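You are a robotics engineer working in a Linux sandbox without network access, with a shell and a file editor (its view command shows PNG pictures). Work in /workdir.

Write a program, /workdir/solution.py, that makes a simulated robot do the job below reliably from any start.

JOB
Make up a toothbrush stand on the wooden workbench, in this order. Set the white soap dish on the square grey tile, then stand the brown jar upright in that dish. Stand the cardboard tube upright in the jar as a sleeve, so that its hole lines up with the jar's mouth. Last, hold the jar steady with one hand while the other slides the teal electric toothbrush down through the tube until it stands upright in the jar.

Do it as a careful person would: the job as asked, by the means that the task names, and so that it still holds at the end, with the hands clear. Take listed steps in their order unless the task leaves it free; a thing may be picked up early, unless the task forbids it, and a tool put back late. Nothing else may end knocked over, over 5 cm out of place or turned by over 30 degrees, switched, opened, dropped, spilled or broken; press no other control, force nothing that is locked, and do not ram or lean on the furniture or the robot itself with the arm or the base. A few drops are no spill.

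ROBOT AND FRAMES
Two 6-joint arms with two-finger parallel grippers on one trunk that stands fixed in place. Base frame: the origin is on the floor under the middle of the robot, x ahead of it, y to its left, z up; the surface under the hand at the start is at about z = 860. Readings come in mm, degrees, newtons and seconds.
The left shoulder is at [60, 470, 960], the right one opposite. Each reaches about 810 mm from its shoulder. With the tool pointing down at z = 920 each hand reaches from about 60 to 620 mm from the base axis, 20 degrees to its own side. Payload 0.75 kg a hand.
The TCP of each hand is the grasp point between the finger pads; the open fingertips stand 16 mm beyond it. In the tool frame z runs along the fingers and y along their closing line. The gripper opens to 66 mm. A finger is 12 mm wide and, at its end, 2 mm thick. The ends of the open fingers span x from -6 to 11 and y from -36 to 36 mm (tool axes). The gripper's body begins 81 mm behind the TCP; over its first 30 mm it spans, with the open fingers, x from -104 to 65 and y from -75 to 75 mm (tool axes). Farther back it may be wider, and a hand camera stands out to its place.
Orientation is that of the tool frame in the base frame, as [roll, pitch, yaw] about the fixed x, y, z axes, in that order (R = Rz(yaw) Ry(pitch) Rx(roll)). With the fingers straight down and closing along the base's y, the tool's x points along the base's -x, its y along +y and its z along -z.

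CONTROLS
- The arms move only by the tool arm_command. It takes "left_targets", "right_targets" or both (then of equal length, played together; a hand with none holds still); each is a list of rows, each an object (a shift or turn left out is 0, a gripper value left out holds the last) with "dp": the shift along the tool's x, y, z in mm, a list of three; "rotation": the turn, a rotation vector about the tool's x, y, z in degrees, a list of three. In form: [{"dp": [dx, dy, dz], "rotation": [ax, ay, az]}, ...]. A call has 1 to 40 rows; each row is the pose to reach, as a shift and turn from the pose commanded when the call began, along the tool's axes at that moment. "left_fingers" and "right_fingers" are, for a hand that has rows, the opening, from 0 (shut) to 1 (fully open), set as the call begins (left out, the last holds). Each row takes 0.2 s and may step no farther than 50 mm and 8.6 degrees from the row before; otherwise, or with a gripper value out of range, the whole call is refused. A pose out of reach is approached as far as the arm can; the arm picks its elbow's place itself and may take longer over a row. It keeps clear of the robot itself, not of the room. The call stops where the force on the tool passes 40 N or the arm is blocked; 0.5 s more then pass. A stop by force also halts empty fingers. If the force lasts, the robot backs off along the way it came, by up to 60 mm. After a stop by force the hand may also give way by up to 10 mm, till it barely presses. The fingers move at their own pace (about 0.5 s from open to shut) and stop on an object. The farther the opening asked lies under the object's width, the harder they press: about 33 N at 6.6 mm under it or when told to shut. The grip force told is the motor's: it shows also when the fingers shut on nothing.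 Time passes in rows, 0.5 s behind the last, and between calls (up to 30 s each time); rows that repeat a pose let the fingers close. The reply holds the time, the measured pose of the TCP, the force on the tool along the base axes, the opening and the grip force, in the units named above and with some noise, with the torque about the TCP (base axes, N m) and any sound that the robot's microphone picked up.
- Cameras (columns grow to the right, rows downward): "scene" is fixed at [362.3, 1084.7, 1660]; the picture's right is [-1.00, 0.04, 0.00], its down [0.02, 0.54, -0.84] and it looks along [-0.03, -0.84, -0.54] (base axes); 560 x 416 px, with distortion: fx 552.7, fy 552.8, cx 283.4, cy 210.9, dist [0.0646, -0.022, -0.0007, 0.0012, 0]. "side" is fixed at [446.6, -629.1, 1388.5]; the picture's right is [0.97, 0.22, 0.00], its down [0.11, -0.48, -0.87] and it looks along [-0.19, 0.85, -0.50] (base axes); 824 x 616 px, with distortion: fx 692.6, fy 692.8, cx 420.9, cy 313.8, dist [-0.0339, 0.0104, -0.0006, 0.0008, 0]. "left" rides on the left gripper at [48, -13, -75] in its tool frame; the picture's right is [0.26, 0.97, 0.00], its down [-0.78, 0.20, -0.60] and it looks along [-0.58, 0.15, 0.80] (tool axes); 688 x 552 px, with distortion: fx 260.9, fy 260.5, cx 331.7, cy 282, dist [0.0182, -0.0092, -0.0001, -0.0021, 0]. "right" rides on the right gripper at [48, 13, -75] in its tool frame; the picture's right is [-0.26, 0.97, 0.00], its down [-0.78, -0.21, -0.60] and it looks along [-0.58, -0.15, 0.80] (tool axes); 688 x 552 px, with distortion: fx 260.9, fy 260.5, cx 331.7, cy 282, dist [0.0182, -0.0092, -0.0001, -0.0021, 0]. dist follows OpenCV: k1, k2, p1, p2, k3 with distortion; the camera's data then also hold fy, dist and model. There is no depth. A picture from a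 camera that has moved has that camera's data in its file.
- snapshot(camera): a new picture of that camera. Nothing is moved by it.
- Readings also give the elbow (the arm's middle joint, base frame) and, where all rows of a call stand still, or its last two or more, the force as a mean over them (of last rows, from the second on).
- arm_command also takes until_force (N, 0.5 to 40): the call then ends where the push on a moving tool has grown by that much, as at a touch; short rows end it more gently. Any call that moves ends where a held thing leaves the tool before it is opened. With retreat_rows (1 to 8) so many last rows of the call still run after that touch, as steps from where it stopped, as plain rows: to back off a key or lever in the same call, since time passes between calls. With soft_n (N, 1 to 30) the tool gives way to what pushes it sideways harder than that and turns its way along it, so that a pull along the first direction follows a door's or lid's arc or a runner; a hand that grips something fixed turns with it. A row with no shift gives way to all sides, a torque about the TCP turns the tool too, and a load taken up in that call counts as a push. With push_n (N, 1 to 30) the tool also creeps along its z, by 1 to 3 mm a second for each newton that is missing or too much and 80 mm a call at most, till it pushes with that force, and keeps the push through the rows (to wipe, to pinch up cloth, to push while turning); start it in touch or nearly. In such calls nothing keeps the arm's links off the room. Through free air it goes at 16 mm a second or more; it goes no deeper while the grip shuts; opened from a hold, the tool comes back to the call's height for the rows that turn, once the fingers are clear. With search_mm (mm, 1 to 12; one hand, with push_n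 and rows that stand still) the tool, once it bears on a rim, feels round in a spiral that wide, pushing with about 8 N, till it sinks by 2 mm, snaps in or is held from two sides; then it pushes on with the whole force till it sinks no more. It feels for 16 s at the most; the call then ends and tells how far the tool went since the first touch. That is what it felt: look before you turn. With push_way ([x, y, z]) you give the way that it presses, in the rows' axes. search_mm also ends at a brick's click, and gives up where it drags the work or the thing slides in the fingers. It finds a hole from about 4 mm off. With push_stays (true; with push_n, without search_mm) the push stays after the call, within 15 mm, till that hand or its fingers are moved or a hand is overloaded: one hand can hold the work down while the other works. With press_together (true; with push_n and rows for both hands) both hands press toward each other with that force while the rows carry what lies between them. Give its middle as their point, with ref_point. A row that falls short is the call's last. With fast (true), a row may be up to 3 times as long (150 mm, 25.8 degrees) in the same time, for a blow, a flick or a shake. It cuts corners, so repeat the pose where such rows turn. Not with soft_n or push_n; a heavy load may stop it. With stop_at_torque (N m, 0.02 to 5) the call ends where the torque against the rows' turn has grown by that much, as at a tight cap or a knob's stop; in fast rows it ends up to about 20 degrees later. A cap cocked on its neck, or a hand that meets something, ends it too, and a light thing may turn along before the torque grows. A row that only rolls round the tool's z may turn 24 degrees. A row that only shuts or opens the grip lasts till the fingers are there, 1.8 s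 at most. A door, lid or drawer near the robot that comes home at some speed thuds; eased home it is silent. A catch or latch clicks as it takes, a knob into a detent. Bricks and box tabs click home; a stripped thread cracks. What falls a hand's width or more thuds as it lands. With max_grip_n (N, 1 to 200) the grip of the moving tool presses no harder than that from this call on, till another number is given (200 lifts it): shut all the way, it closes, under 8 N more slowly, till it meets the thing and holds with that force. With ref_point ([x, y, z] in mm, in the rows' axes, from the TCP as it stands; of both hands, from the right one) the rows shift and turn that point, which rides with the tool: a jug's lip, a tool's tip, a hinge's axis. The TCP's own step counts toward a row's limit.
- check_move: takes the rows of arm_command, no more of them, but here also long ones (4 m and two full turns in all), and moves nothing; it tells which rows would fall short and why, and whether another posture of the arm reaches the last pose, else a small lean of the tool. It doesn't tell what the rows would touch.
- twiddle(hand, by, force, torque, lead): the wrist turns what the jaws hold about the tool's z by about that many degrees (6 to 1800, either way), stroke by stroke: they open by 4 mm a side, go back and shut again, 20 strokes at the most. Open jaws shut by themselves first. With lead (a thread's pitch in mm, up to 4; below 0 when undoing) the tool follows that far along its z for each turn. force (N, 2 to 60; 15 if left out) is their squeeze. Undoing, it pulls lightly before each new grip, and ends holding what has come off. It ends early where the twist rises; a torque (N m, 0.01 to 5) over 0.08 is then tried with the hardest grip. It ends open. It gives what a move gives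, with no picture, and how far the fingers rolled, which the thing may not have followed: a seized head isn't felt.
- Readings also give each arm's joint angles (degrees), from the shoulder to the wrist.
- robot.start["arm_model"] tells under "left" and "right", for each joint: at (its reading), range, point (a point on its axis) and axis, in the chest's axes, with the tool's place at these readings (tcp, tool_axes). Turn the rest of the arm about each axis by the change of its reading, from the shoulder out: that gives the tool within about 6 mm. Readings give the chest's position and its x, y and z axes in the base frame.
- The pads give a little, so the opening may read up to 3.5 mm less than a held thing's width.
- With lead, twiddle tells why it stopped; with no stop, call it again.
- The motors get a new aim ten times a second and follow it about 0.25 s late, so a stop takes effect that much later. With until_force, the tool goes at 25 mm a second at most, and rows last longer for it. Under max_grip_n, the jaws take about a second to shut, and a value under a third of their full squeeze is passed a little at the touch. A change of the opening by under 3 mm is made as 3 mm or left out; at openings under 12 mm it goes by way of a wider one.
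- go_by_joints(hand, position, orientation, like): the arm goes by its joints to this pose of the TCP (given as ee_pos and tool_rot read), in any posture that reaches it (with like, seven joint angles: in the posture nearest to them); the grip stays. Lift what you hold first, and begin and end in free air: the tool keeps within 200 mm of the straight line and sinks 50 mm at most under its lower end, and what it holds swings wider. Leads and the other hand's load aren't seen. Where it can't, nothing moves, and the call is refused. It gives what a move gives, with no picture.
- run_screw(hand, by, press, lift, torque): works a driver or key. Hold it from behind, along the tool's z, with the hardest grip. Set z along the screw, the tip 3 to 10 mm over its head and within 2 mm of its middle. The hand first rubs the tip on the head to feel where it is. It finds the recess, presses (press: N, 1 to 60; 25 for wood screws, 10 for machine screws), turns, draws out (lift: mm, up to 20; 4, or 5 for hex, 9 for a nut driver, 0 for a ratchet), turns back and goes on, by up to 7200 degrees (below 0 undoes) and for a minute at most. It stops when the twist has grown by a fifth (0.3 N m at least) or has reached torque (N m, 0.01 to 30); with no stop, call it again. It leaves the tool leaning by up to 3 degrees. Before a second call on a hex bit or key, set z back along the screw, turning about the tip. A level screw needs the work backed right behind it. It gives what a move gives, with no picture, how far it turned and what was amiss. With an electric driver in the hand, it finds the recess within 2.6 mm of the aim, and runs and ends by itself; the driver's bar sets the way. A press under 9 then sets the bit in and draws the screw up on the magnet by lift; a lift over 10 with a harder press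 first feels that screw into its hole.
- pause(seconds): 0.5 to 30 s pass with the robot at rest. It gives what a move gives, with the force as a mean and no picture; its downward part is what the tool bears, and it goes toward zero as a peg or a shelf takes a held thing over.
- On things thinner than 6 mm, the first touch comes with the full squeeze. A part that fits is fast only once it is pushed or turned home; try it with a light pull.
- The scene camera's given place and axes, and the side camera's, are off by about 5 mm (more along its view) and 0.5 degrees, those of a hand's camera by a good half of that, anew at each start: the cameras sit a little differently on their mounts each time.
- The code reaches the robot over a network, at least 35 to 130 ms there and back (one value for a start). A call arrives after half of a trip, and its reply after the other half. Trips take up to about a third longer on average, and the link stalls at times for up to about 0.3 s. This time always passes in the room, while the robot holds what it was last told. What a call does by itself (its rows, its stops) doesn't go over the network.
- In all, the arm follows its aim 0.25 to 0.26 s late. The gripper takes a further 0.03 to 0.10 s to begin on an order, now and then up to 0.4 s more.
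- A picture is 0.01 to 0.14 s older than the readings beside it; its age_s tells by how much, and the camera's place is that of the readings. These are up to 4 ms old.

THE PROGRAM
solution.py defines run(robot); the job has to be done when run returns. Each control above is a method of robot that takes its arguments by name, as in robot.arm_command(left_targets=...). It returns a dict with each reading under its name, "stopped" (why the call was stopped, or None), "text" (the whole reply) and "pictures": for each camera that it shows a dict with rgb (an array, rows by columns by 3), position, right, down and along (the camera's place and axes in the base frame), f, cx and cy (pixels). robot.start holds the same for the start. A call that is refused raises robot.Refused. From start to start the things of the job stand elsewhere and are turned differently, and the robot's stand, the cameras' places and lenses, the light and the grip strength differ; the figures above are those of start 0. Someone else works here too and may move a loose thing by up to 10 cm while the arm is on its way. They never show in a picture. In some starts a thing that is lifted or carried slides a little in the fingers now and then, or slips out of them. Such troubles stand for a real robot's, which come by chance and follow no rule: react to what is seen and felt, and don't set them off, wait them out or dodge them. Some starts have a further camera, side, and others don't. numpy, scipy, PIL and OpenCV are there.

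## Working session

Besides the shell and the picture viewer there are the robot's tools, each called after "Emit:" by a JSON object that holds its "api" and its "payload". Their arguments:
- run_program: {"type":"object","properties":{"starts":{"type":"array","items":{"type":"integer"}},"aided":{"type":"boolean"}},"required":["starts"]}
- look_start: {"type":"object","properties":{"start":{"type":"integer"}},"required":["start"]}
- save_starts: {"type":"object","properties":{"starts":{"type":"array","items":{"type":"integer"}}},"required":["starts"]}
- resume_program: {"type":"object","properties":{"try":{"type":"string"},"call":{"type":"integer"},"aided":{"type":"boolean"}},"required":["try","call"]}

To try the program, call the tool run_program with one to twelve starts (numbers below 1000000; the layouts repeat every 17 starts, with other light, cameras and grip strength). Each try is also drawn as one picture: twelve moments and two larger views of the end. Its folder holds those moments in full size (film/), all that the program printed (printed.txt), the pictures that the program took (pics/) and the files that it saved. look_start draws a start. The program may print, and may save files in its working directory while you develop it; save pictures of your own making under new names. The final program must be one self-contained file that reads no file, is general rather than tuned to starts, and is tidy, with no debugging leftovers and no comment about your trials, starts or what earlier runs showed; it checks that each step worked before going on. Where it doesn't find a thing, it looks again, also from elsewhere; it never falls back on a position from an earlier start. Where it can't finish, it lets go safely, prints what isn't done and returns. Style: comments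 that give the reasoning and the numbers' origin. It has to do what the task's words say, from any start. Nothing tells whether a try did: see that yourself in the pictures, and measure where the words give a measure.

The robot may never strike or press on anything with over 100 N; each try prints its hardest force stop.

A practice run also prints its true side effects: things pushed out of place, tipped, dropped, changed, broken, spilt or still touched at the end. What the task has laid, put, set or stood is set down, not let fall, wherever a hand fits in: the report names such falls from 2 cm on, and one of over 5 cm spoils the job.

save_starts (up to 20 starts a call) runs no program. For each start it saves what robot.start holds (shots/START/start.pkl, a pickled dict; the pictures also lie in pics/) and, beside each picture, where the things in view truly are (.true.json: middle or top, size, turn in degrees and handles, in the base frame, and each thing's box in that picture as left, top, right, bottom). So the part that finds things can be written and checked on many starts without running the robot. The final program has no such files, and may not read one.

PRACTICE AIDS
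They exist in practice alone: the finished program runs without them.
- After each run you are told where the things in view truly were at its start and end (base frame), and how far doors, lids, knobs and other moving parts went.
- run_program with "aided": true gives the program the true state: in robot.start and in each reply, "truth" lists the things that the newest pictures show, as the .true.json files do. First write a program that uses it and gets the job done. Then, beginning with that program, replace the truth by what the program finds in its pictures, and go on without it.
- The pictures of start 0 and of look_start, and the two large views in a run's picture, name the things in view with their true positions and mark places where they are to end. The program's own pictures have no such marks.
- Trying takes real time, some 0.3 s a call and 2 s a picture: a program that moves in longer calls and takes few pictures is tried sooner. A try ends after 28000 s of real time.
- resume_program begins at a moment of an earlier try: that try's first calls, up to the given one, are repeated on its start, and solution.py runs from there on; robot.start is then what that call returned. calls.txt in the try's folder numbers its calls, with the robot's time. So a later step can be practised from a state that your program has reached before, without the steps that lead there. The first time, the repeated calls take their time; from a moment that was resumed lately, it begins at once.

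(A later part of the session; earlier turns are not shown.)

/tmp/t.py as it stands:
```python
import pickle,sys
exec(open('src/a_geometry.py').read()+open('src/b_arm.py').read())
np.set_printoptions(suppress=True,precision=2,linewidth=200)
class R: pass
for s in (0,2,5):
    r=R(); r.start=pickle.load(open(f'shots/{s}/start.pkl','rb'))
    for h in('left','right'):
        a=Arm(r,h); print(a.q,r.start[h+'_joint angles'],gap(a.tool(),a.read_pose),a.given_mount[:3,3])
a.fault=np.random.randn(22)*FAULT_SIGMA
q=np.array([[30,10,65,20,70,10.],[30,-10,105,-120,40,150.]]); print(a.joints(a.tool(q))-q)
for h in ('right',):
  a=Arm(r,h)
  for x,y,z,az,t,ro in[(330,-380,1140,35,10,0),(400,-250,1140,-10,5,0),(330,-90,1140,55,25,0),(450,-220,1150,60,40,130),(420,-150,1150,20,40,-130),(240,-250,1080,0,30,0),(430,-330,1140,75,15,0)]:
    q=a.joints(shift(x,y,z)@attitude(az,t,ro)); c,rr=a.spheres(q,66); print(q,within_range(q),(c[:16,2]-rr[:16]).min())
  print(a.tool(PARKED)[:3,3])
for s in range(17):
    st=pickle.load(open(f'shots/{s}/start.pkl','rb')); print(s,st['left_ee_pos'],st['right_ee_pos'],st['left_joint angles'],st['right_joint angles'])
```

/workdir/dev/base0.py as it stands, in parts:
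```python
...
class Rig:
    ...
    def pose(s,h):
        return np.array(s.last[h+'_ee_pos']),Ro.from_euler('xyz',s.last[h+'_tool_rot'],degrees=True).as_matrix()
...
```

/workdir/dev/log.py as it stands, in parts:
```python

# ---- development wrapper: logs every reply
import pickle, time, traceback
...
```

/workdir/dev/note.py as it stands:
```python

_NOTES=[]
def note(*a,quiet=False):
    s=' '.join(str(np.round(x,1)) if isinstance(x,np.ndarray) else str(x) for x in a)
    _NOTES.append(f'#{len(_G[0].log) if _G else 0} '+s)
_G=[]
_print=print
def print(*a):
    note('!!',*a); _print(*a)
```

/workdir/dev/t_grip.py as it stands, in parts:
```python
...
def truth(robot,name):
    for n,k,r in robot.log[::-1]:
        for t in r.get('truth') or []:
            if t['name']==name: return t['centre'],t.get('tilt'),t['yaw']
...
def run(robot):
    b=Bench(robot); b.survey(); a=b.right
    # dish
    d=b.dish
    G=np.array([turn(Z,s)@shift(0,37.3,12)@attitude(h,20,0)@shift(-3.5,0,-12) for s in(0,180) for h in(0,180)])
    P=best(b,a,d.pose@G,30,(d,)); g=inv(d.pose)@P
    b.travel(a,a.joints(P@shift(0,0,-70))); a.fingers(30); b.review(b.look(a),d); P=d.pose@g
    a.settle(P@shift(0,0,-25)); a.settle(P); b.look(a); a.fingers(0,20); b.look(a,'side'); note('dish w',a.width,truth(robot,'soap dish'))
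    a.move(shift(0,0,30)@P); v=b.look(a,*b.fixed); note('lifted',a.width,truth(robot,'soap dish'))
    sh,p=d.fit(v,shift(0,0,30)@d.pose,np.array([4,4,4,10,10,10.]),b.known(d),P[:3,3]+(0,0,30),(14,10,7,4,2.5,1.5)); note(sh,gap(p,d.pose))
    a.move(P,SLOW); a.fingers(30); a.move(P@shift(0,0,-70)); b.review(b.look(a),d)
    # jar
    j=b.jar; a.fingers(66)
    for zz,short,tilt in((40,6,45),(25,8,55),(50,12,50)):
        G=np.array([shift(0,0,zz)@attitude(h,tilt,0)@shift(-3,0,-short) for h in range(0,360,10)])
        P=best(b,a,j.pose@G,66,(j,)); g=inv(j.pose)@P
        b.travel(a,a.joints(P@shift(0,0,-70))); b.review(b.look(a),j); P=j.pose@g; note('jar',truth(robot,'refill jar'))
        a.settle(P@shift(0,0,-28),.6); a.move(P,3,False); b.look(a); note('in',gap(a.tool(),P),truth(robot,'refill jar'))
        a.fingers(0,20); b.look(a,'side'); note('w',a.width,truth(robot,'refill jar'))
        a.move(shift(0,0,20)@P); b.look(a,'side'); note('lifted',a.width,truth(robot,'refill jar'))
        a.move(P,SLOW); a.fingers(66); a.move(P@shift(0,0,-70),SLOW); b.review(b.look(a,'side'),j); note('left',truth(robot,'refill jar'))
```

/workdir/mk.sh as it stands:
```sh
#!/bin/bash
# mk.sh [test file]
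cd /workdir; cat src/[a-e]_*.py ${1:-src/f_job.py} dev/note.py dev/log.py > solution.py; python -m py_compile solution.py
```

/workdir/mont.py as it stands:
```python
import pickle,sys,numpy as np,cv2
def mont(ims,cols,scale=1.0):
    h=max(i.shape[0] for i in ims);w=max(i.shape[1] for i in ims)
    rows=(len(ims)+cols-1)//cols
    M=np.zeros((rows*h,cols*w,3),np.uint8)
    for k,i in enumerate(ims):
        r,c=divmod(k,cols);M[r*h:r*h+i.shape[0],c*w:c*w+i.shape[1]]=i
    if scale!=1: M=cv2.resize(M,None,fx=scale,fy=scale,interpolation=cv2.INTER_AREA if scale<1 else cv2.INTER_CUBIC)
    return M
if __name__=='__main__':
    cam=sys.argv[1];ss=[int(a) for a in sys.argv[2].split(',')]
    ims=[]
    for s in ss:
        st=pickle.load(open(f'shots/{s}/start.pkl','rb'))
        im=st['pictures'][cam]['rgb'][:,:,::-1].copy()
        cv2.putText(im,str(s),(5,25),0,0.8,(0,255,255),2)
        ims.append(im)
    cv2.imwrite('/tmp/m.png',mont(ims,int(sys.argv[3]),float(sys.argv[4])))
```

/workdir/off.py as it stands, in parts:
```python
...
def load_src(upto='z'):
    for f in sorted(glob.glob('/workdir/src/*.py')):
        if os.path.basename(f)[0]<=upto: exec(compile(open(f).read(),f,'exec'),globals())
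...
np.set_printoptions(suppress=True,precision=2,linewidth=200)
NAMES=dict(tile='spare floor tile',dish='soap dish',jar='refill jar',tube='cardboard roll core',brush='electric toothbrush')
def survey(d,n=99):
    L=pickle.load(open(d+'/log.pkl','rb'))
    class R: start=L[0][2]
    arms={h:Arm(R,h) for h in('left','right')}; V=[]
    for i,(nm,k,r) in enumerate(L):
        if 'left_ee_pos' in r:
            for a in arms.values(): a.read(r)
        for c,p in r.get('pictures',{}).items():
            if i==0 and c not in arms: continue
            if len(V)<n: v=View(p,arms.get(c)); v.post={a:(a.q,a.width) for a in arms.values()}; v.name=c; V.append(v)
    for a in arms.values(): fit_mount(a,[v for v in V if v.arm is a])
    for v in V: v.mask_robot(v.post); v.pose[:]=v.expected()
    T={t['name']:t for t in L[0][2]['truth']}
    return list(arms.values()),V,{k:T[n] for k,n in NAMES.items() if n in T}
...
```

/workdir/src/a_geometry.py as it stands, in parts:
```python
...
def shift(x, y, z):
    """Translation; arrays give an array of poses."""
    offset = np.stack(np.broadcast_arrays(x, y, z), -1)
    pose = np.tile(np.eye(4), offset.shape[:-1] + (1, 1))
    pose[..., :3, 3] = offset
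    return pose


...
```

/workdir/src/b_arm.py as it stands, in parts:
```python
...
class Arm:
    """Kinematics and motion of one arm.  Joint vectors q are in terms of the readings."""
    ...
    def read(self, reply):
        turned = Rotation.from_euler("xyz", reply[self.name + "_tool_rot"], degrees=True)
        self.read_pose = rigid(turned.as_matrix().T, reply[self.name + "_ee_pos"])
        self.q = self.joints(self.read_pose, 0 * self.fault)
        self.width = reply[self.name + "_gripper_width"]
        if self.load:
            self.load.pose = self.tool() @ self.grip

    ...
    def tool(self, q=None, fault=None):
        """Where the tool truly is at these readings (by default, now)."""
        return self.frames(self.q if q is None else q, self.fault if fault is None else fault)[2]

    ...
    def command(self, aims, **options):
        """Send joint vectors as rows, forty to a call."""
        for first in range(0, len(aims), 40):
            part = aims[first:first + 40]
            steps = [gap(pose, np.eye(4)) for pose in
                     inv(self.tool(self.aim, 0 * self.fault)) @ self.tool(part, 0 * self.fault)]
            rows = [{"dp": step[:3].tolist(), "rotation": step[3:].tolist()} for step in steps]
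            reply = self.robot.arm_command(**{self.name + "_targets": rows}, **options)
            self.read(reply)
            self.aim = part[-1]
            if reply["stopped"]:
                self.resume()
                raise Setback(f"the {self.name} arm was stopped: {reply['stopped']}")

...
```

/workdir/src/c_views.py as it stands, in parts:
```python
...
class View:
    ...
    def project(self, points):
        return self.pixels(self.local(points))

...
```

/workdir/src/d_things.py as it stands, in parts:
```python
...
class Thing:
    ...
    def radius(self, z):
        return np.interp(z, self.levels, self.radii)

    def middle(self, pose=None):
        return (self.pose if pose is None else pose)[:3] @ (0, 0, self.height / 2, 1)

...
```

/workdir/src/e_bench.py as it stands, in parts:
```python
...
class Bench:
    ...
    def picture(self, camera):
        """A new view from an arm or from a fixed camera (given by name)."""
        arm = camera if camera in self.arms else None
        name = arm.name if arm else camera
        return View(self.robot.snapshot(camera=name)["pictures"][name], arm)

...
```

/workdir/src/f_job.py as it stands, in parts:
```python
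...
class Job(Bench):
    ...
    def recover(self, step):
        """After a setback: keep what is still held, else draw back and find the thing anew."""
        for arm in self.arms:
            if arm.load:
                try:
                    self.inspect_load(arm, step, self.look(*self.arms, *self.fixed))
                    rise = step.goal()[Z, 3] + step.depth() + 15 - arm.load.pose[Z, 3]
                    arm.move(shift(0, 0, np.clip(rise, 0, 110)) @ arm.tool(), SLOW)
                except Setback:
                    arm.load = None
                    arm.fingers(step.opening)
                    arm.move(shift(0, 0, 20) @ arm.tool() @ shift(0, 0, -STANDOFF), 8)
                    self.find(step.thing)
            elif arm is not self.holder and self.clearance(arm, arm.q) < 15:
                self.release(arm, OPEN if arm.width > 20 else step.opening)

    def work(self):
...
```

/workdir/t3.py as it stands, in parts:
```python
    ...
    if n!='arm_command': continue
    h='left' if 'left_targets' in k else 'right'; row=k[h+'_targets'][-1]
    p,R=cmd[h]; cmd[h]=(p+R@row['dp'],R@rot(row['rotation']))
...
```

View /tmp/a.png

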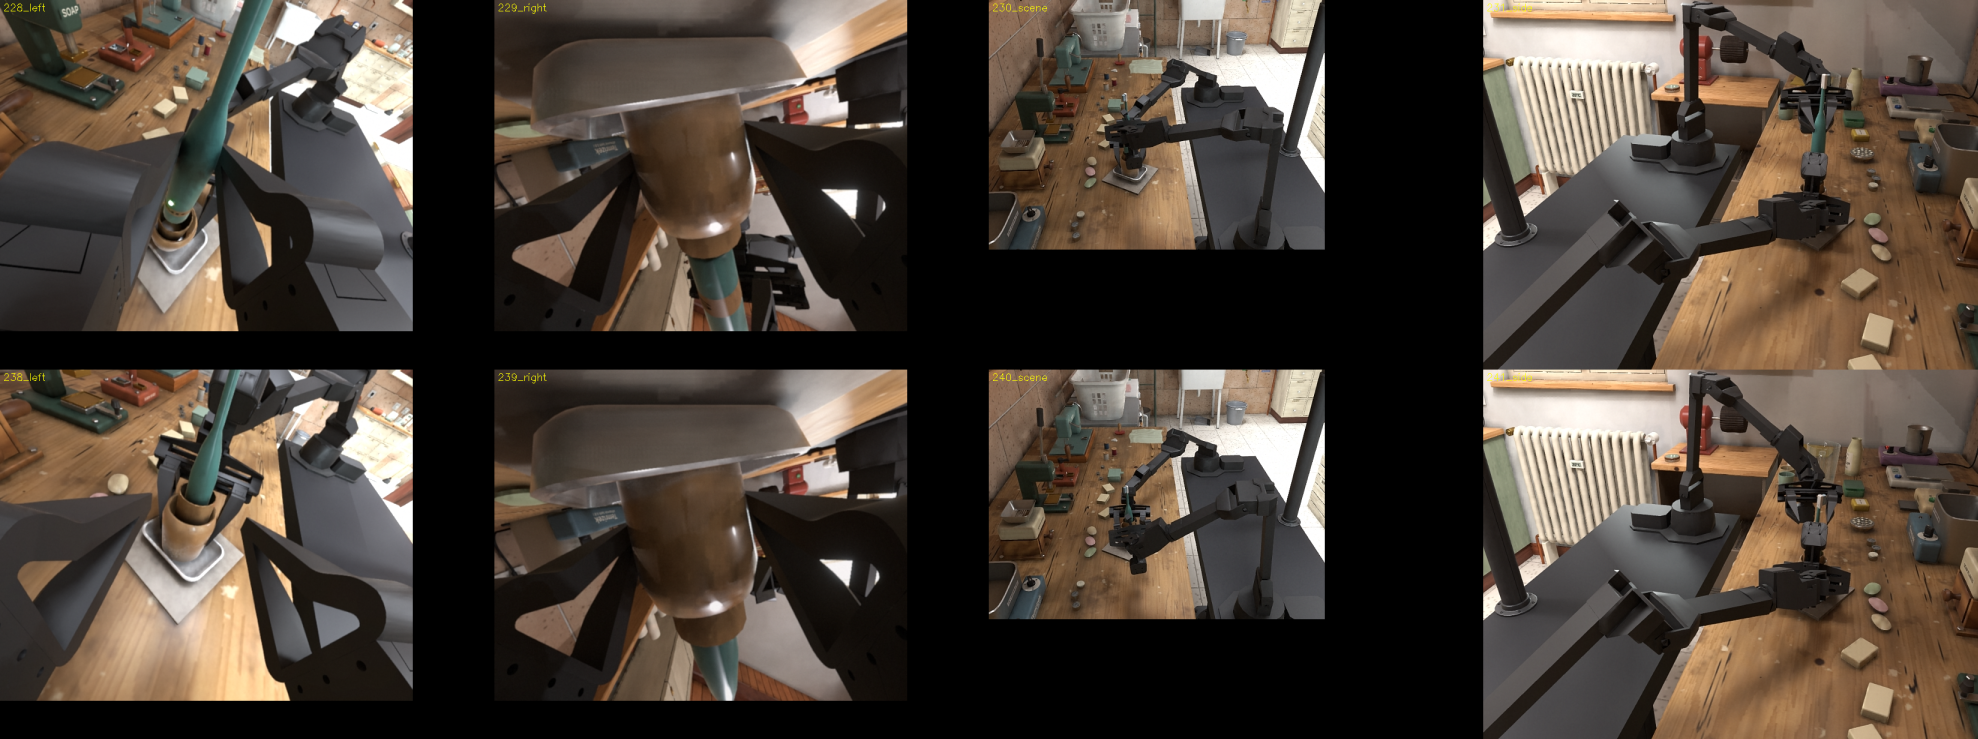

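View /tmp/b.png

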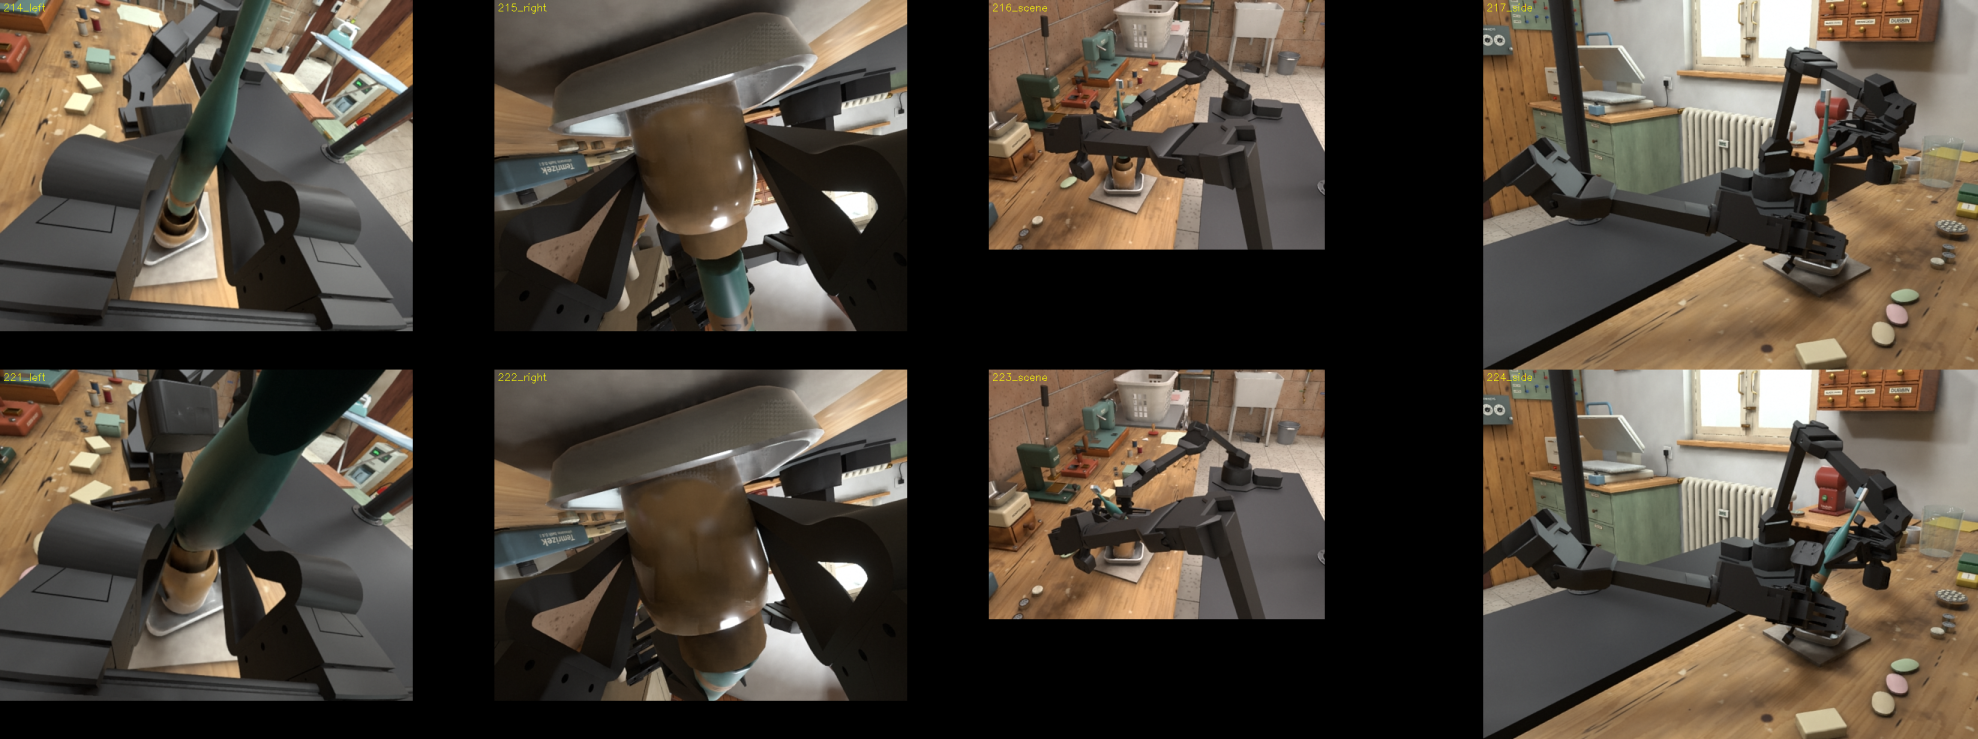

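```bash
cd /workdir && cat > rp.py <<'E'
"""Replay a logged run offline. usage: from rp import *; job=replay(dir, upto, hook)"""
import pickle,glob,sys,os,time,builtins
import numpy as np
G={}
def load(path=None):
    G.clear()
    src=open(path).read().split('# ---- development wrapper')[0] if path else ''.join(open(f).read() for f in sorted(glob.glob('/workdir/src/*.py')))
    exec(compile(src,path or 'src','exec'),G); return G
NAMES=dict(tile='spare floor tile',dish='soap dish',jar='refill jar',tube='cardboard roll core',brush='electric toothbrush')
class Stop(Exception): pass
class Fake:
    class Refused(Exception): pass
    def __init__(s,L,upto): s.L=L; s.i=0; s.start=L[0][2]; s.upto=upto; s.truth={}; s.note(s.start)
    def note(s,r):
        for t in r.get('truth',[]):
            for k,n in NAMES.items():
                if t['name']==n: s.truth[k]=dict(t,at=s.i)
    def __getattr__(s,name):
        def call(**k):
            if s.i+1>=min(len(s.L),s.upto): raise Stop('end')
            s.i+=1; n,kk,r=s.L[s.i]
            if n!=name or (n=='snapshot' and k!=kk): raise Stop(f'diverged at {s.i}: {name} {str(k)[:60]} vs {n} {str(kk)[:60]}')
            if 'refused' in r: raise s.Refused(r['refused'])
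            s.note(r); return r
        return call
def replay(d,upto=10**6,hook=None,path=None):
    g=load(path); L=pickle.load(open(d+'/log.pkl','rb')); R=Fake(L,upto)
    job=None
    def note(*a,quiet=False):
        if hook: hook(job,R,*a)
    g['note']=note
    job=g['Job'](R)
    try: job.work()
    except Stop as e: print('stop:',e)
    except g['Setback'] as e: print('setback:',e)
    return job,R
np.set_printoptions(suppress=True,precision=1,linewidth=200)
E
cat > t20.py <<'E'
from rp import *
d=sys.argv[1]
def hook(job,R,*a):
    if a[0] in('load','stands') and R.i>125:
        print(R.i,*[np.round(x,1) if isinstance(x,np.ndarray) else x for x in a])
        for th in job.things:
            t=R.truth.get(th.name)
            if t and th.name in('jar','tube','brush'): print('    ',th.name,t['at'],'est',th.middle(),th.pose[:3,2].round(3).tolist(),'true',t.get('middle'),t.get('size'),t.get('turn'),[ (k,v) for k,v in t.items() if k not in('name','middle','size','turn','box','at')])
job,R=replay(d,int(sys.argv[2]),hook)
for i in range(R.i-12,R.i):
    n,k,r=R.L[i]
    if n=='arm_command': print(i,len(k.get('left_targets',[])),r['left_contact_force'],r['left_ee_pos'],r['left_gripper_width'],r['stopped'])
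E
(python t20.py runs/008_start0 220 > /tmp/o0 &  python t20.py runs/008_start22 202 > /tmp/o22; wait); cat /tmp/o0 /tmp/o22
```

```text
130 load tube 39.7 0.83 [-0.1 -1.7  0.3  0.  -0.3 -1.3]
     jar 130 est [433.8 161.8 909.6] [0.0, 0.0, 1.0] true None [66.0, 63.0, 75.0] None [('centre', [434.0, 162.0, 909.0]), ('yaw', 31.0), ('tilt', 0), ('foot_top_z', [872.0, 947.0])]
     tube 130 est [376.  321.  899.7] [-1.0, -0.005, -0.006] true None [42.0, 42.0, 90.0] None [('centre', [376.0, 321.0, 900.0]), ('yaw', 88.0), ('tilt', 90), ('foot_top_z', [874.0, 926.0])]
     brush 130 est [455.3 354.8 971. ] [0.0, -0.0, 1.0] true None [30.0, 29.0, 222.0] None [('centre', [455.0, 355.0, 971.0]), ('yaw', 161.0), ('tilt', 0), ('foot_top_z', [860.0, 1082.0])]
139 load tube 39.7 0.92 [ 4.7 -1.8 -1.2 -1.4 -3.4  0. ]
     jar 139 est [433.8 161.8 909.6] [0.0, 0.0, 1.0] true None [66.0, 63.0, 75.0] None [('centre', [434.0, 162.0, 909.0]), ('yaw', 31.0), ('tilt', 0), ('foot_top_z', [872.0, 947.0])]
     tube 139 est [ 434.2  162.3 1002.6] [-0.003, 0.002, 1.0] true None [42.0, 42.0, 90.0] None [('centre', [436.0, 162.0, 1001.0]), ('yaw', -24.0), ('tilt', 176), ('foot_top_z', [955.0, 1048.0])]
     brush 139 est [455.3 354.8 971. ] [0.0, -0.0, 1.0] true None [30.0, 29.0, 222.0] None [('centre', [455.0, 355.0, 971.0]), ('yaw', 161.0), ('tilt', 0), ('foot_top_z', [860.0, 1082.0])]
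148 load tube 39.7 0.88 [ 0.2 -0.1  0.3 -0.2 -0.3  0. ]
     jar 148 est [433.9 161.6 909.6] [0.0, 0.0, 1.0] true None [66.0, 63.0, 75.0] None [('centre', [434.0, 162.0, 909.0]), ('yaw', 31.0), ('tilt', 0), ('foot_top_z', [872.0, 947.0])]
     tube 148 est [ 434.4  162.2 1000.8] [0.001, 0.0, 1.0] true None [42.0, 42.0, 90.0] None [('centre', [434.0, 163.0, 1001.0]), ('yaw', -24.0), ('tilt', 180), ('foot_top_z', [956.0, 1046.0])]
     brush 148 est [455.3 354.8 971. ] [0.0, -0.0, 1.0] true None [30.0, 29.0, 222.0] None [('centre', [455.0, 355.0, 971.0]), ('yaw', 161.0), ('tilt', 0), ('foot_top_z', [860.0, 1082.0])]
157 stands tube 0.74 [-1.5 -0.8 -0.3 -0.2  1.6 -0. ]
     jar 157 est [434.  161.6 909.6] [0.0, 0.0, 1.0] true None [66.0, 63.0, 75.0] None [('centre', [434.0, 162.0, 909.0]), ('yaw', 31.0), ('tilt', 0), ('foot_top_z', [872.0, 947.0])]
     tube 157 est [434.6 160.7 922. ] [-0.004, 0.0, 1.0] true None [42.0, 42.0, 90.0] None [('centre', [435.0, 162.0, 921.0]), ('yaw', -24.0), ('tilt', 180), ('foot_top_z', [876.0, 966.0])]
     brush 157 est [455.3 354.8 971. ] [0.0, -0.0, 1.0] true None [30.0, 29.0, 222.0] None [('centre', [455.0, 355.0, 971.0]), ('yaw', 161.0), ('tilt', 0), ('foot_top_z', [860.0, 1082.0])]
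197 load brush 21.7 0.87 [-1.7  1.1 -5.1 -0.1  0.6 -0. ]
     jar 197 est [433.7 161.6 909.7] [0.0, 0.0, 1.0] true None [66.0, 63.0, 75.0] None [('centre', [433.0, 164.0, 909.0]), ('yaw', 32.0), ('tilt', 0), ('foot_top_z', [872.0, 947.0])]
     tube 197 est [434.4 161.5 921.2] [0.0, 0.0, 1.0] true None [42.0, 42.0, 90.0] None [('centre', [434.0, 163.0, 921.0]), ('yaw', -22.0), ('tilt', 180), ('foot_top_z', [876.0, 966.0])]
     brush 197 est [454.7 353.7 988.5] [0.008, -0.003, 1.0] true None [30.0, 29.0, 222.0] None [('centre', [454.0, 355.0, 981.0]), ('yaw', 156.0), ('tilt', 1), ('foot_top_z', [870.0, 1092.0])]
207 load brush 21.4 0.82 [ 0.1  2.3 -0.2  0.9 -0.2  0.1]
     jar 207 est [433.7 161.6 909.7] [0.0, 0.0, 1.0] true None [66.0, 63.0, 75.0] None [('centre', [433.0, 164.0, 909.0]), ('yaw', 32.0), ('tilt', 0), ('foot_top_z', [872.0, 947.0])]
     tube 207 est [434.4 161.5 921.2] [0.0, 0.0, 1.0] true None [42.0, 42.0, 90.0] None [('centre', [434.0, 163.0, 921.0]), ('yaw', -22.0), ('tilt', 180), ('foot_top_z', [876.0, 966.0])]
     brush 207 est [ 434.7  161.5 1087.6] [-0.004, -0.002, 1.0] true None [30.0, 29.0, 222.0] None [('centre', [435.0, 161.0, 1081.0]), ('yaw', 136.0), ('tilt', 1), ('foot_top_z', [969.0, 1192.0])]
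217 stands brush 0.39 [-2.4  1.3  0.2  1.2 -0.8 -0. ]
     jar 217 est [433.7 161.6 909.7] [0.0, 0.0, 1.0] true None [66.0, 63.0, 75.0] None [('centre', [435.0, 159.0, 911.0]), ('yaw', 27.0), ('tilt', 3), ('foot_top_z', [872.0, 950.0])]
     tube 217 est [434.4 161.7 921.2] [0.0, 0.0, 1.0] true None [42.0, 42.0, 90.0] None [('centre', [433.0, 154.0, 922.0]), ('yaw', -24.0), ('tilt', 177), ('foot_top_z', [876.0, 969.0])]
     brush 217 est [434.4 161.1 985.2] [-0.0, 0.0, 1.0] true None [30.0, 29.0, 222.0] None [('centre', [435.0, 147.0, 988.0]), ('yaw', 137.0), ('tilt', 3), ('foot_top_z', [876.0, 1100.0])]
stop: end
208 4 [2.9, -2.2, 6.5] [436.9, 169.0, 1084.6] 21.4 None
209 4 [13.9, -4.1, -1.2] [434.9, 168.2, 1084.5] 21.4 None
210 22 [2.7, 0.0, 5.2] [436.3, 167.6, 995.8] 23.6 None
211 7 [4.1, -0.2, 3.8] [436.5, 167.7, 987.5] 23.6 None
212 5 [-0.7, -0.5, -0.6] [436.3, 167.8, 987.1] 60.5 None
213 15 [15.4, -4.0, -4.5] [425.0, 233.2, 1010.9] 60.5 None
130 load tube 39.8 0.9 [-0.6  1.3 -0.5 -0.   0.5  1. ]
     jar 130 est [402.  139.3 909.5] [0.0, -0.0, 1.0] true None [66.0, 63.0, 75.0] None [('centre', [401.0, 140.0, 909.0]), ('yaw', 43.0), ('tilt', 0), ('foot_top_z', [872.0, 947.0])]
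     tube 130 est [376.5 267.1 901.2] [-1.0, -0.005, -0.007] true None [42.0, 42.0, 90.0] None [('centre', [375.0, 268.0, 901.0]), ('yaw', 90.0), ('tilt', 90), ('foot_top_z', [875.0, 927.0])]
     brush 130 est [470.3 289.3 971. ] [-0.0, 0.0, 1.0] true None [30.0, 29.0, 222.0] None [('centre', [470.0, 290.0, 971.0]), ('yaw', -40.0), ('tilt', 0), ('foot_top_z', [860.0, 1082.0])]
139 load tube 39.8 0.97 [-0.2  0.3 -0.3  0.7  0.5  0. ]
     jar 139 est [402.  139.3 909.5] [0.0, -0.0, 1.0] true None [66.0, 63.0, 75.0] None [('centre', [401.0, 140.0, 909.0]), ('yaw', 43.0), ('tilt', 0), ('foot_top_z', [872.0, 947.0])]
     tube 139 est [ 402.5  139.9 1001.8] [0.005, -0.002, 1.0] true None [42.0, 42.0, 90.0] None [('centre', [402.0, 140.0, 1002.0]), ('yaw', -85.0), ('tilt', 179), ('foot_top_z', [957.0, 1047.0])]
     brush 139 est [470.3 289.3 971. ] [-0.0, 0.0, 1.0] true None [30.0, 29.0, 222.0] None [('centre', [470.0, 290.0, 971.0]), ('yaw', -40.0), ('tilt', 0), ('foot_top_z', [860.0, 1082.0])]
149 stands tube 0.79 [-1.7 -4.  -0.2 -1.5  0.2  0. ]
     jar 149 est [402.1 139.3 909.5] [0.0, -0.0, 1.0] true None [66.0, 63.0, 75.0] None [('centre', [401.0, 140.0, 909.0]), ('yaw', 43.0), ('tilt', 0), ('foot_top_z', [872.0, 947.0])]
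     tube 149 est [400.8 137.1 922.9] [-0.001, 0.011, 1.0] true None [42.0, 42.0, 90.0] None [('centre', [400.0, 138.0, 921.0]), ('yaw', -85.0), ('tilt', 180), ('foot_top_z', [876.0, 966.0])]
     brush 149 est [470.3 289.3 971. ] [-0.0, 0.0, 1.0] true None [30.0, 29.0, 222.0] None [('centre', [470.0, 290.0, 971.0]), ('yaw', -40.0), ('tilt', 0), ('foot_top_z', [860.0, 1082.0])]
185 load brush 22.6 0.9 [-1.8  0.5 -0.7  0.6  0.9  0. ]
     jar 185 est [402.2 139.1 909.7] [-0.0, -0.0, 1.0] true None [66.0, 63.0, 75.0] None [('centre', [402.0, 140.0, 910.0]), ('yaw', 43.0), ('tilt', 0), ('foot_top_z', [872.0, 947.0])]
     tube 185 est [400.8 137.3 921. ] [0.0, 0.0, 1.0] true None [42.0, 42.0, 90.0] None [('centre', [400.0, 138.0, 921.0]), ('yaw', -85.0), ('tilt', 180), ('foot_top_z', [876.0, 966.0])]
     brush 185 est [470.8 290.  986.6] [0.0, -0.01, 1.0] true None [30.0, 29.0, 222.0] None [('centre', [470.0, 290.0, 987.0]), ('yaw', -40.0), ('tilt', 1), ('foot_top_z', [876.0, 1098.0])]
193 load brush 22.6 0.91 [ 1.   1.4  1.4  0.1 -0.2 -0. ]
     jar 193 est [402.2 139.1 909.7] [-0.0, -0.0, 1.0] true None [66.0, 63.0, 75.0] None [('centre', [402.0, 140.0, 910.0]), ('yaw', 43.0), ('tilt', 0), ('foot_top_z', [872.0, 947.0])]
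     tube 193 est [400.8 137.3 921. ] [0.0, 0.0, 1.0] true None [42.0, 42.0, 90.0] None [('centre', [400.0, 138.0, 921.0]), ('yaw', -85.0), ('tilt', 180), ('foot_top_z', [876.0, 966.0])]
     brush 193 est [ 401.   137.2 1087.5] [-0.001, 0.003, 1.0] true None [30.0, 29.0, 222.0] None [('centre', [401.0, 138.0, 1088.0]), ('yaw', -80.0), ('tilt', 1), ('foot_top_z', [977.0, 1200.0])]
Trying again: the brush doesn't go down into the tube
200 load brush 23.8 0.15 [-13.3 -35.9   8.5 -20.6   7.3  -1.8]
     jar 200 est [402.2 139.1 909.7] [-0.0, -0.0, 1.0] true None [66.0, 63.0, 75.0] None [('centre', [404.0, 131.0, 914.0]), ('yaw', 35.0), ('tilt', 11), ('foot_top_z', [868.0, 960.0])]
     tube 200 est [400.6 137.7 921.1] [0.0, 0.0, 1.0] true None [42.0, 42.0, 90.0] None [('centre', [402.0, 124.0, 923.0]), ('yaw', -79.0), ('tilt', 169), ('foot_top_z', [874.0, 972.0])]
     brush 200 est [ 407.9  138.8 1025.2] [-0.049, 0.072, 0.996] true None [30.0, 29.0, 222.0] None [('centre', [417.0, 167.0, 1050.0]), ('yaw', -84.0), ('tilt', 33), ('foot_top_z', [946.0, 1153.0])]
stop: end
189 4 [-15.1, 3.2, -4.2] [408.7, 148.8, 1090.0] 22.6 None
194 4 [3.2, 0.9, 5.4] [408.1, 148.7, 1084.6] 22.6 None
195 22 [3.8, 8.7, 31.7] [416.4, 147.5, 1037.1] 23.5 None
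196 28 [-3.0, 8.3, 27.5] [417.3, 148.4, 1026.3] 23.8 None
```

```bash
cd /workdir && cat > dev/log.py <<'E'


# ---- development wrapper: logs every reply; can replay an earlier log up to a call first
import pickle, time, traceback
_run = run
class _Log:
    def __init__(s, robot):
        s._r = robot; s.Refused = robot.Refused; s.old = []
        if globals().get('RESUME'): s.old = pickle.load(open('/workdir/runs/%s/log.pkl' % RESUME[0], 'rb'))[:RESUME[1] + 1]
        s.start = s.old[0][2] if s.old else robot.start
        s.log = [('start', {}, s.start)]; s.truth = {}; s.keep(s.start)
    def keep(s, r):
        for t in r.get('truth', []):
            for k, n in dict(tile='spare floor tile',dish='soap dish',jar='refill jar',tube='cardboard roll core',brush='electric toothbrush').items():
                if t['name'] == n: s.truth[k] = [int(v) for v in t['centre'] + [t['tilt']]]
    def __getattr__(s, name):
        def call(**k):
            if len(s.log) < len(s.old):
                n, k, r = s.old[len(s.log)]; assert n == name, (len(s.log), n, name)
            else:
                try: r = getattr(s._r, name)(**k)
                except s.Refused as e: s.log.append((name, k, {'refused': str(e)})); raise
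            s.log.append((name, k, r)); s.keep(r); return r
        return call
def run(robot):
    np.set_printoptions(suppress=True, precision=1, linewidth=200)
    g = _Log(robot); _G.append(g)
    try: _run(g)
    except Exception: _print(traceback.format_exc()[-900:])
    finally: pickle.dump(g.log, open('log.pkl', 'wb')); open('notes.txt', 'w').write('\n'.join(_NOTES)+'\n')
E
cat > dev/t_ins.py <<'E'
RESUME=('008_start22',194)
class Done(Exception): pass
_move=Arm.move
def move(self,goal,pace=12,free=True):
    g=_G[0]
    if len(g.log)<=194: return _move(self,goal,pace,free)
    start=self.tool()
    for dz in (4,8,12,16,22,30,40,50,65,80):
        _move(self,shift(0,0,-dz)@start,4,False); r=g.log[-1][2]
        g.snapshot(camera='left'); g.snapshot(camera='side')
        _print(dz,self.load.pose[:3,3],self.load.pose[:2,2]*57,r['left_contact_force'],self.width,[g.truth[k] for k in('jar','tube','brush')],r['right_ee_pos'])
    raise Done
Arm.move=move
E
cat src/f_job.py dev/t_ins.py > /tmp/t.py && ./mk.sh /tmp/t.py
```

```text
(no output)
```

Emit:
{"api": "resume_program", "payload": {"try": "008_start22", "call": 194, "aided": true}}

```text
start 22: the program ran to its end; ended at 378 s after 30 calls; force stops 0; side effects: toothbrush is still touched; refill jar is still touched; toothbrush does not stay where it was left; picture: runs/009_start22/film.png
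truly, at the start (base frame, mm): soap dish middle [303.0, -107.0, 871.0], turned -33.0 degrees; spare floor tile middle [402.0, 142.0, 864.0], turned 169.0 degrees; refill jar middle [443.0, -53.0, 897.0], turned 17.0 degrees; cardboard roll core middle [375.0, 270.0, 880.0], turned 90.0 degrees; electric toothbrush middle [470.0, 290.0, 971.0], turned -40.0 degrees; soap blank middle [537.0, -75.0, 869.0], turned -126.0 degrees; soap end middle [571.0, 150.0, 865.0], turned -114.0 degrees; soap end middle [580.0, 90.0, 865.0], turned -64.0 degrees; scaled tap aerator middle [580.0, 300.0, 867.0], turned -90.0 degrees; soap blank middle [562.0, -185.0, 869.0], turned -103.0 degrees; soap end middle [582.0, 30.0, 865.0], turned -69.0 degrees; tap aerator middle [589.0, 340.0, 867.0], turned -90.0 degrees; soap blank middle [547.0, -270.0, 869.0], turned -62.0 degrees; tap aerator middle [579.0, 380.0, 867.0], turned -90.0 degrees
truly, at the end (base frame, mm): soap dish middle [403.0, 140.0, 879.0], turned 10.0 degrees; spare floor tile middle [402.0, 142.0, 864.0], turned 169.0 degrees; refill jar middle [404.0, 133.0, 914.0], turned 35.0 degrees; cardboard roll core middle [403.0, 129.0, 926.0], turned -76.0 degrees; electric toothbrush middle [407.0, 150.0, 1060.0], turned -73.0 degrees; soap end middle [571.0, 150.0, 865.0], turned -114.0 degrees; soap end middle [580.0, 90.0, 865.0], turned -64.0 degrees; soap end middle [582.0, 30.0, 865.0], turned -69.0 degrees; scaled tap aerator middle [580.0, 300.0, 867.0], turned -90.0 degrees; soap blank middle [537.0, -75.0, 869.0], turned -126.0 degrees; tap aerator middle [589.0, 340.0, 867.0], turned -90.0 degrees; tap aerator middle [579.0, 380.0, 867.0], turned -90.0 degrees; soap blank middle [562.0, -185.0, 869.0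], turned -103.0 degrees; ultrasonic bath timer middle [707.0, 340.0, 932.0], turned to 0.0 degrees (shut 0.0, open 240.0); soap flake drawer middle [778.0, 100.0, 896.0], slid to 0.0 (shut 0.0, open 82.0); scaled shower rose middle [557.0, 480.0, 871.0], turned -90.0 degrees
truly, parts that move: jaw of peg one turns from 0 (shut) to 16 (open) degrees: -0 at the start, -0 to -0 on the way, -0 at the end; jaw of peg four turns from 0 (shut) to 16 (open) degrees: -0 at the start, -0 to -0 on the way, -0 at the end; jaw of peg two turns from 0 (shut) to 16 (open) degrees: -0 at the start, -0 to -0 on the way, -0 at the end; jaw of peg five turns from 0 (shut) to 16 (open) degrees: -0 at the start, -0 to -0 on the way, -0 at the end; travel soap case lid turns from 0 (shut) to 100 (open) degrees: -0 at the start, -0 to -0 on the way, -0 at the end; soap press lever turns from 0 (shut) to 62 (open) degrees: -0 at the start, -0 to -0 on the way, -0 at the end; soap press die slides from 0 (shut) to 28 (open) mm: 0 at the start, 0 to 0 on the way, 0 at the end; soap press tray slides from 0 (shut) to 85 (open) mm: 0 at the start, 0 to 0 on the way, 0 at the end
4 [400.6 137.7 968.3] [-0.3  0.2] [2.7, 0.2, 4.6] 22.4 [[402, 140, 910, 0], [400, 138, 921, 180], [399, 138, 1079, 1]] [402.3, 134.8, 916.8]
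8 [400.5 137.  965.8] [-0.1  0.4] [1.0, -0.1, 5.3] 22.4 [[402, 140, 910, 0], [400, 138, 921, 180], [399, 137, 1076, 2]] [402.3, 134.8, 916.8]
12 [399.7 136.2 964.9] [0.  0.8] [2.1, -0.9, 8.5] 22.4 [[402, 140, 910, 0], [400, 137, 921, 178], [399, 138, 1075, 3]] [402.3, 134.8, 916.7]
16 [400.1 135.8 964.2] [0. 1.] [2.3, 0.0, 10.5] 22.4 [[402, 140, 910, 0], [400, 137, 921, 178], [399, 138, 1075, 3]] [402.4, 134.8, 916.7]
22 [401.7 135.  963.4] [-0.3  1.7] [-6.1, 2.7, 11.2] 22.4 [[402, 140, 909, 0], [400, 137, 920, 178], [400, 138, 1074, 4]] [402.8, 134.9, 916.6]
30 [402.5 133.2 962.6] [-0.7  2.4] [6.8, 1.6, 19.6] 22.4 [[402, 140, 909, 1], [400, 137, 920, 178], [400, 137, 1074, 3]] [402.8, 134.6, 916.5]
40 [403.2 130.9 962.4] [-1.2  3.4] [-1.5, 4.0, 22.9] 22.6 [[402, 140, 910, 1], [400, 137, 920, 178], [400, 137, 1073, 3]] [402.9, 134.6, 916.6]
50 [404.4 128.8 961.8] [-1.6  4.3] [2.8, 3.0, 29.7] 22.6 [[402, 140, 910, 1], [401, 137, 920, 177], [401, 136, 1073, 4]] [403.1, 134.5, 916.5]
65 [406.1 128.  950.5] [-1.9  4.7] [0.6, 5.1, 33.2] 23.4 [[403, 140, 910, 2], [401, 137, 920, 177], [403, 139, 1072, 6]] [403.7, 134.6, 916.6]
80 [408.9 130.4 929.7] [-2.4  4.2] [2.8, 6.5, 29.7] 23.7 [[404, 133, 914, 12], [403, 129, 926, 160], [407, 150, 1060, 22]] [403.7, 134.7, 916.5]
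Traceback (most recent call last):
  File "solution.py", line 1320, in run
    try: _run(g)
         ~~~~^^^
  File "solution.py", line 1267, in run
    job.work()
    ~~~~~~~~^^
  File "solution.py", line 1257, in work
    self.perform(step)
    ~~~~~~~~~~~~^^^^^^
  File "solution.py", line 1223, in perform
    self.deliver(arm, step)
    ~~~~~~~~~~~~^^^^^^^^^^^
  File "solution.py", line 1166, in deliver
    arm.move(shift(0, 0, height) @ seated, SLOW if height > stop else 2, free=False)
    ~~~~~~~~^^^^^^^^^^^^^^^^^^^^^^^^^^^^^^^^^^^^^^^^^^^^^^^^^^^^^^^^^^^^^^^^^^^^^^^^
  File "solution.py", line 1282, in move
    raise Done
<run_path>.Done
```

```bash
cd /workdir && cat > t21.py <<'E'
from rp import *
import cv2
from mont import mont
L=pickle.load(open('runs/009_start22/log.pkl','rb'))
ims=[]
for i in (190,196,199,202,205,211):
    p=L[i][2]['pictures']['left']; im=p['rgb'][:,:,::-1]
    ims.append(cv2.resize(im[300:460,215:375],None,fx=3.2,fy=3.2,interpolation=cv2.INTER_CUBIC))
cv2.imwrite('/tmp/a.png',mont(ims,3,1))
for i in (193,196,199,202):
    print([t for t in L[i][2]['truth'] if 'tooth' in t['name']])
E
python t21.py
```

```text
[{'name': 'electric toothbrush', 'centre': [401.0, 138.0, 1088.0], 'size': [30.0, 29.0, 222.0], 'yaw': -80.0, 'tilt': 1, 'foot_top_z': [977.0, 1200.0]}]
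[{'name': 'electric toothbrush', 'centre': [399.0, 138.0, 1079.0], 'size': [30.0, 29.0, 222.0], 'yaw': -80.0, 'tilt': 1, 'foot_top_z': [967.0, 1190.0]}]
[{'name': 'electric toothbrush', 'centre': [399.0, 137.0, 1076.0], 'size': [30.0, 29.0, 222.0], 'yaw': -80.0, 'tilt': 2, 'foot_top_z': [965.0, 1188.0]}]
[{'name': 'electric toothbrush', 'centre': [399.0, 138.0, 1075.0], 'size': [30.0, 29.0, 222.0], 'yaw': -80.0, 'tilt': 3, 'foot_top_z': [963.0, 1187.0]}]
```

View /tmp/a.png

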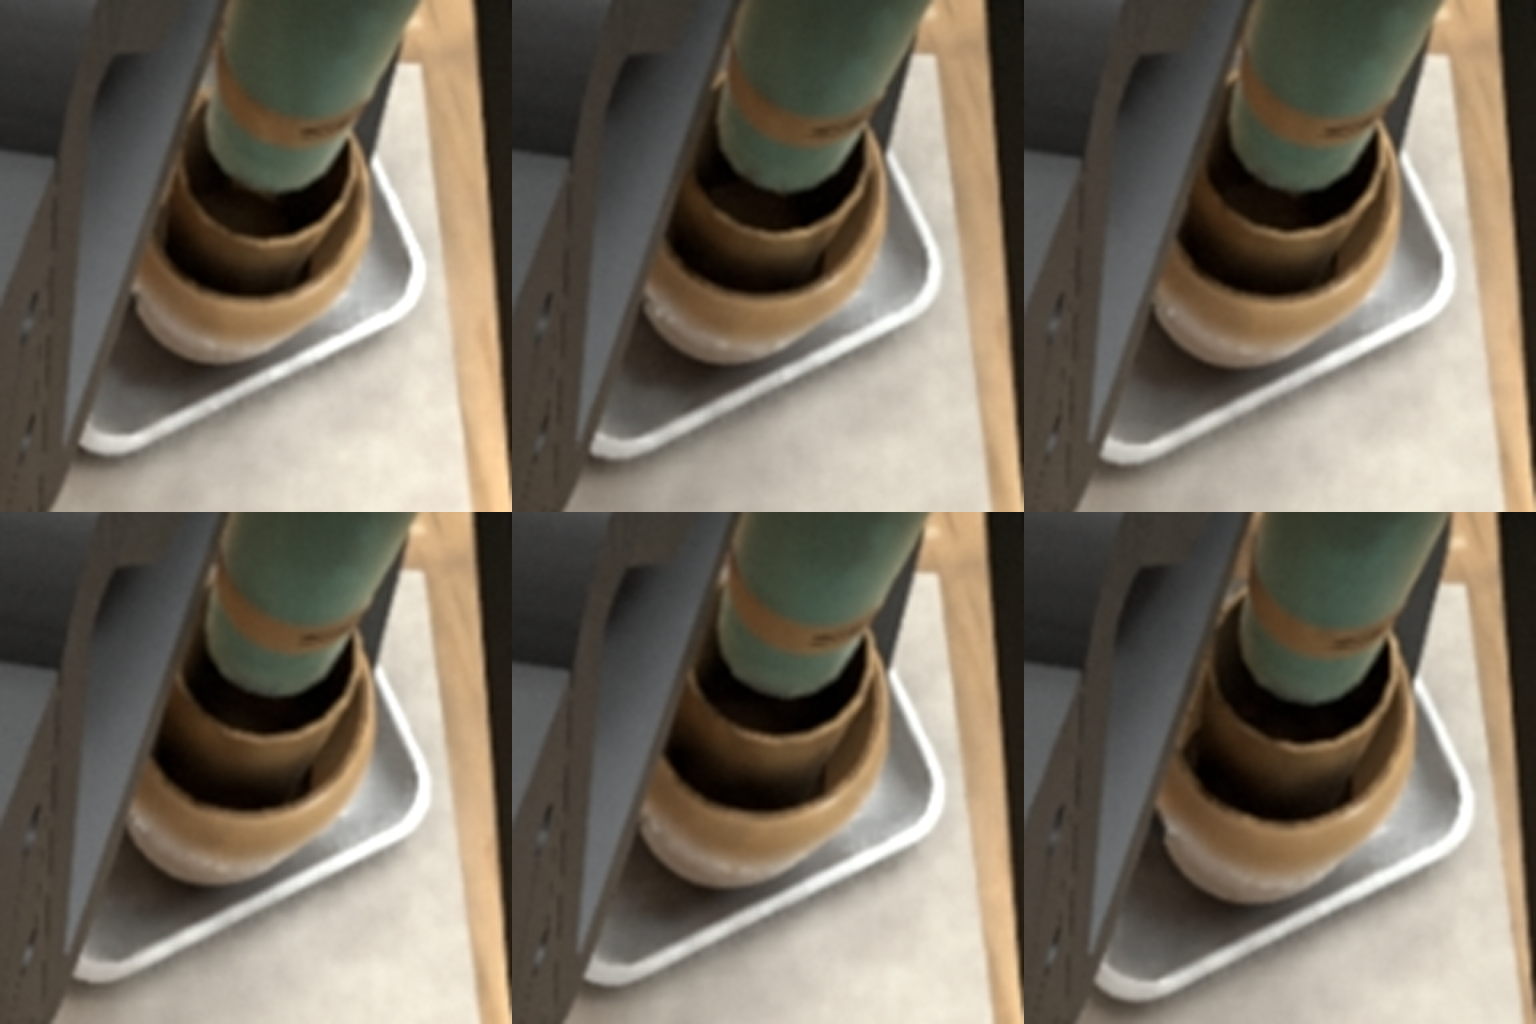

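```bash
cd /workdir && cat > t22.py <<'E'
from rp import *
import cv2
from mont import mont
d=sys.argv[1]; out=[]
def hook(job,R,*a):
    if a[0]=='at' and a[1]=='brush':
        th=job.brush; g=G
        vs=[v for v in th.views if v.arm is job.left][-3:]+[v for v in th.views if not v.arm][-2:]
        pickle.dump([(v.picture,v.pose) for v in vs]+[th.pose],open(f'/tmp/br{sys.argv[3]}.pkl','wb'))
        for v in vs:
            eye=v.pose[:3,3]; c=th.pose[:3,3]; u=g['unit'](np.cross(eye-c,(0,0,1.)))*-1
            s=np.arange(-25,25,.25); z=np.arange(235,-10,-.25)
            P=c+s[None,:,None]*u+z[:,None,None]*np.array([0,0,1.])
            im=cv2.remap(v.picture['rgb'][:,:,::-1].copy(),v.project(P).astype(np.float32),None,cv2.INTER_CUBIC)
            for zz in range(0,225,5):
                r=th.radius(zz)
                for sg in(-1,1): cv2.circle(im,(int((sg*r+25)*4),int((235-zz)*4)),1,(0,255,0),-1)
            for zz in range(0,225,20): cv2.putText(im,str(zz),(0,(235-zz)*4+4),0,.4,(255,255,255))
            out.append(im)
job,R=replay(d,int(sys.argv[2]),hook)
cv2.imwrite(f'/tmp/br{sys.argv[3]}.png',np.hstack(out))
E
(python t22.py runs/008_start0 195 0 &  python t22.py runs/008_start22 183 22; wait); python -c "
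import cv2,numpy as np; cv2.imwrite('/tmp/a.png',np.hstack([cv2.imread('/tmp/br0.png'),cv2.imread('/tmp/br22.png')]))"
```

```text
stop: end
stop: end
```

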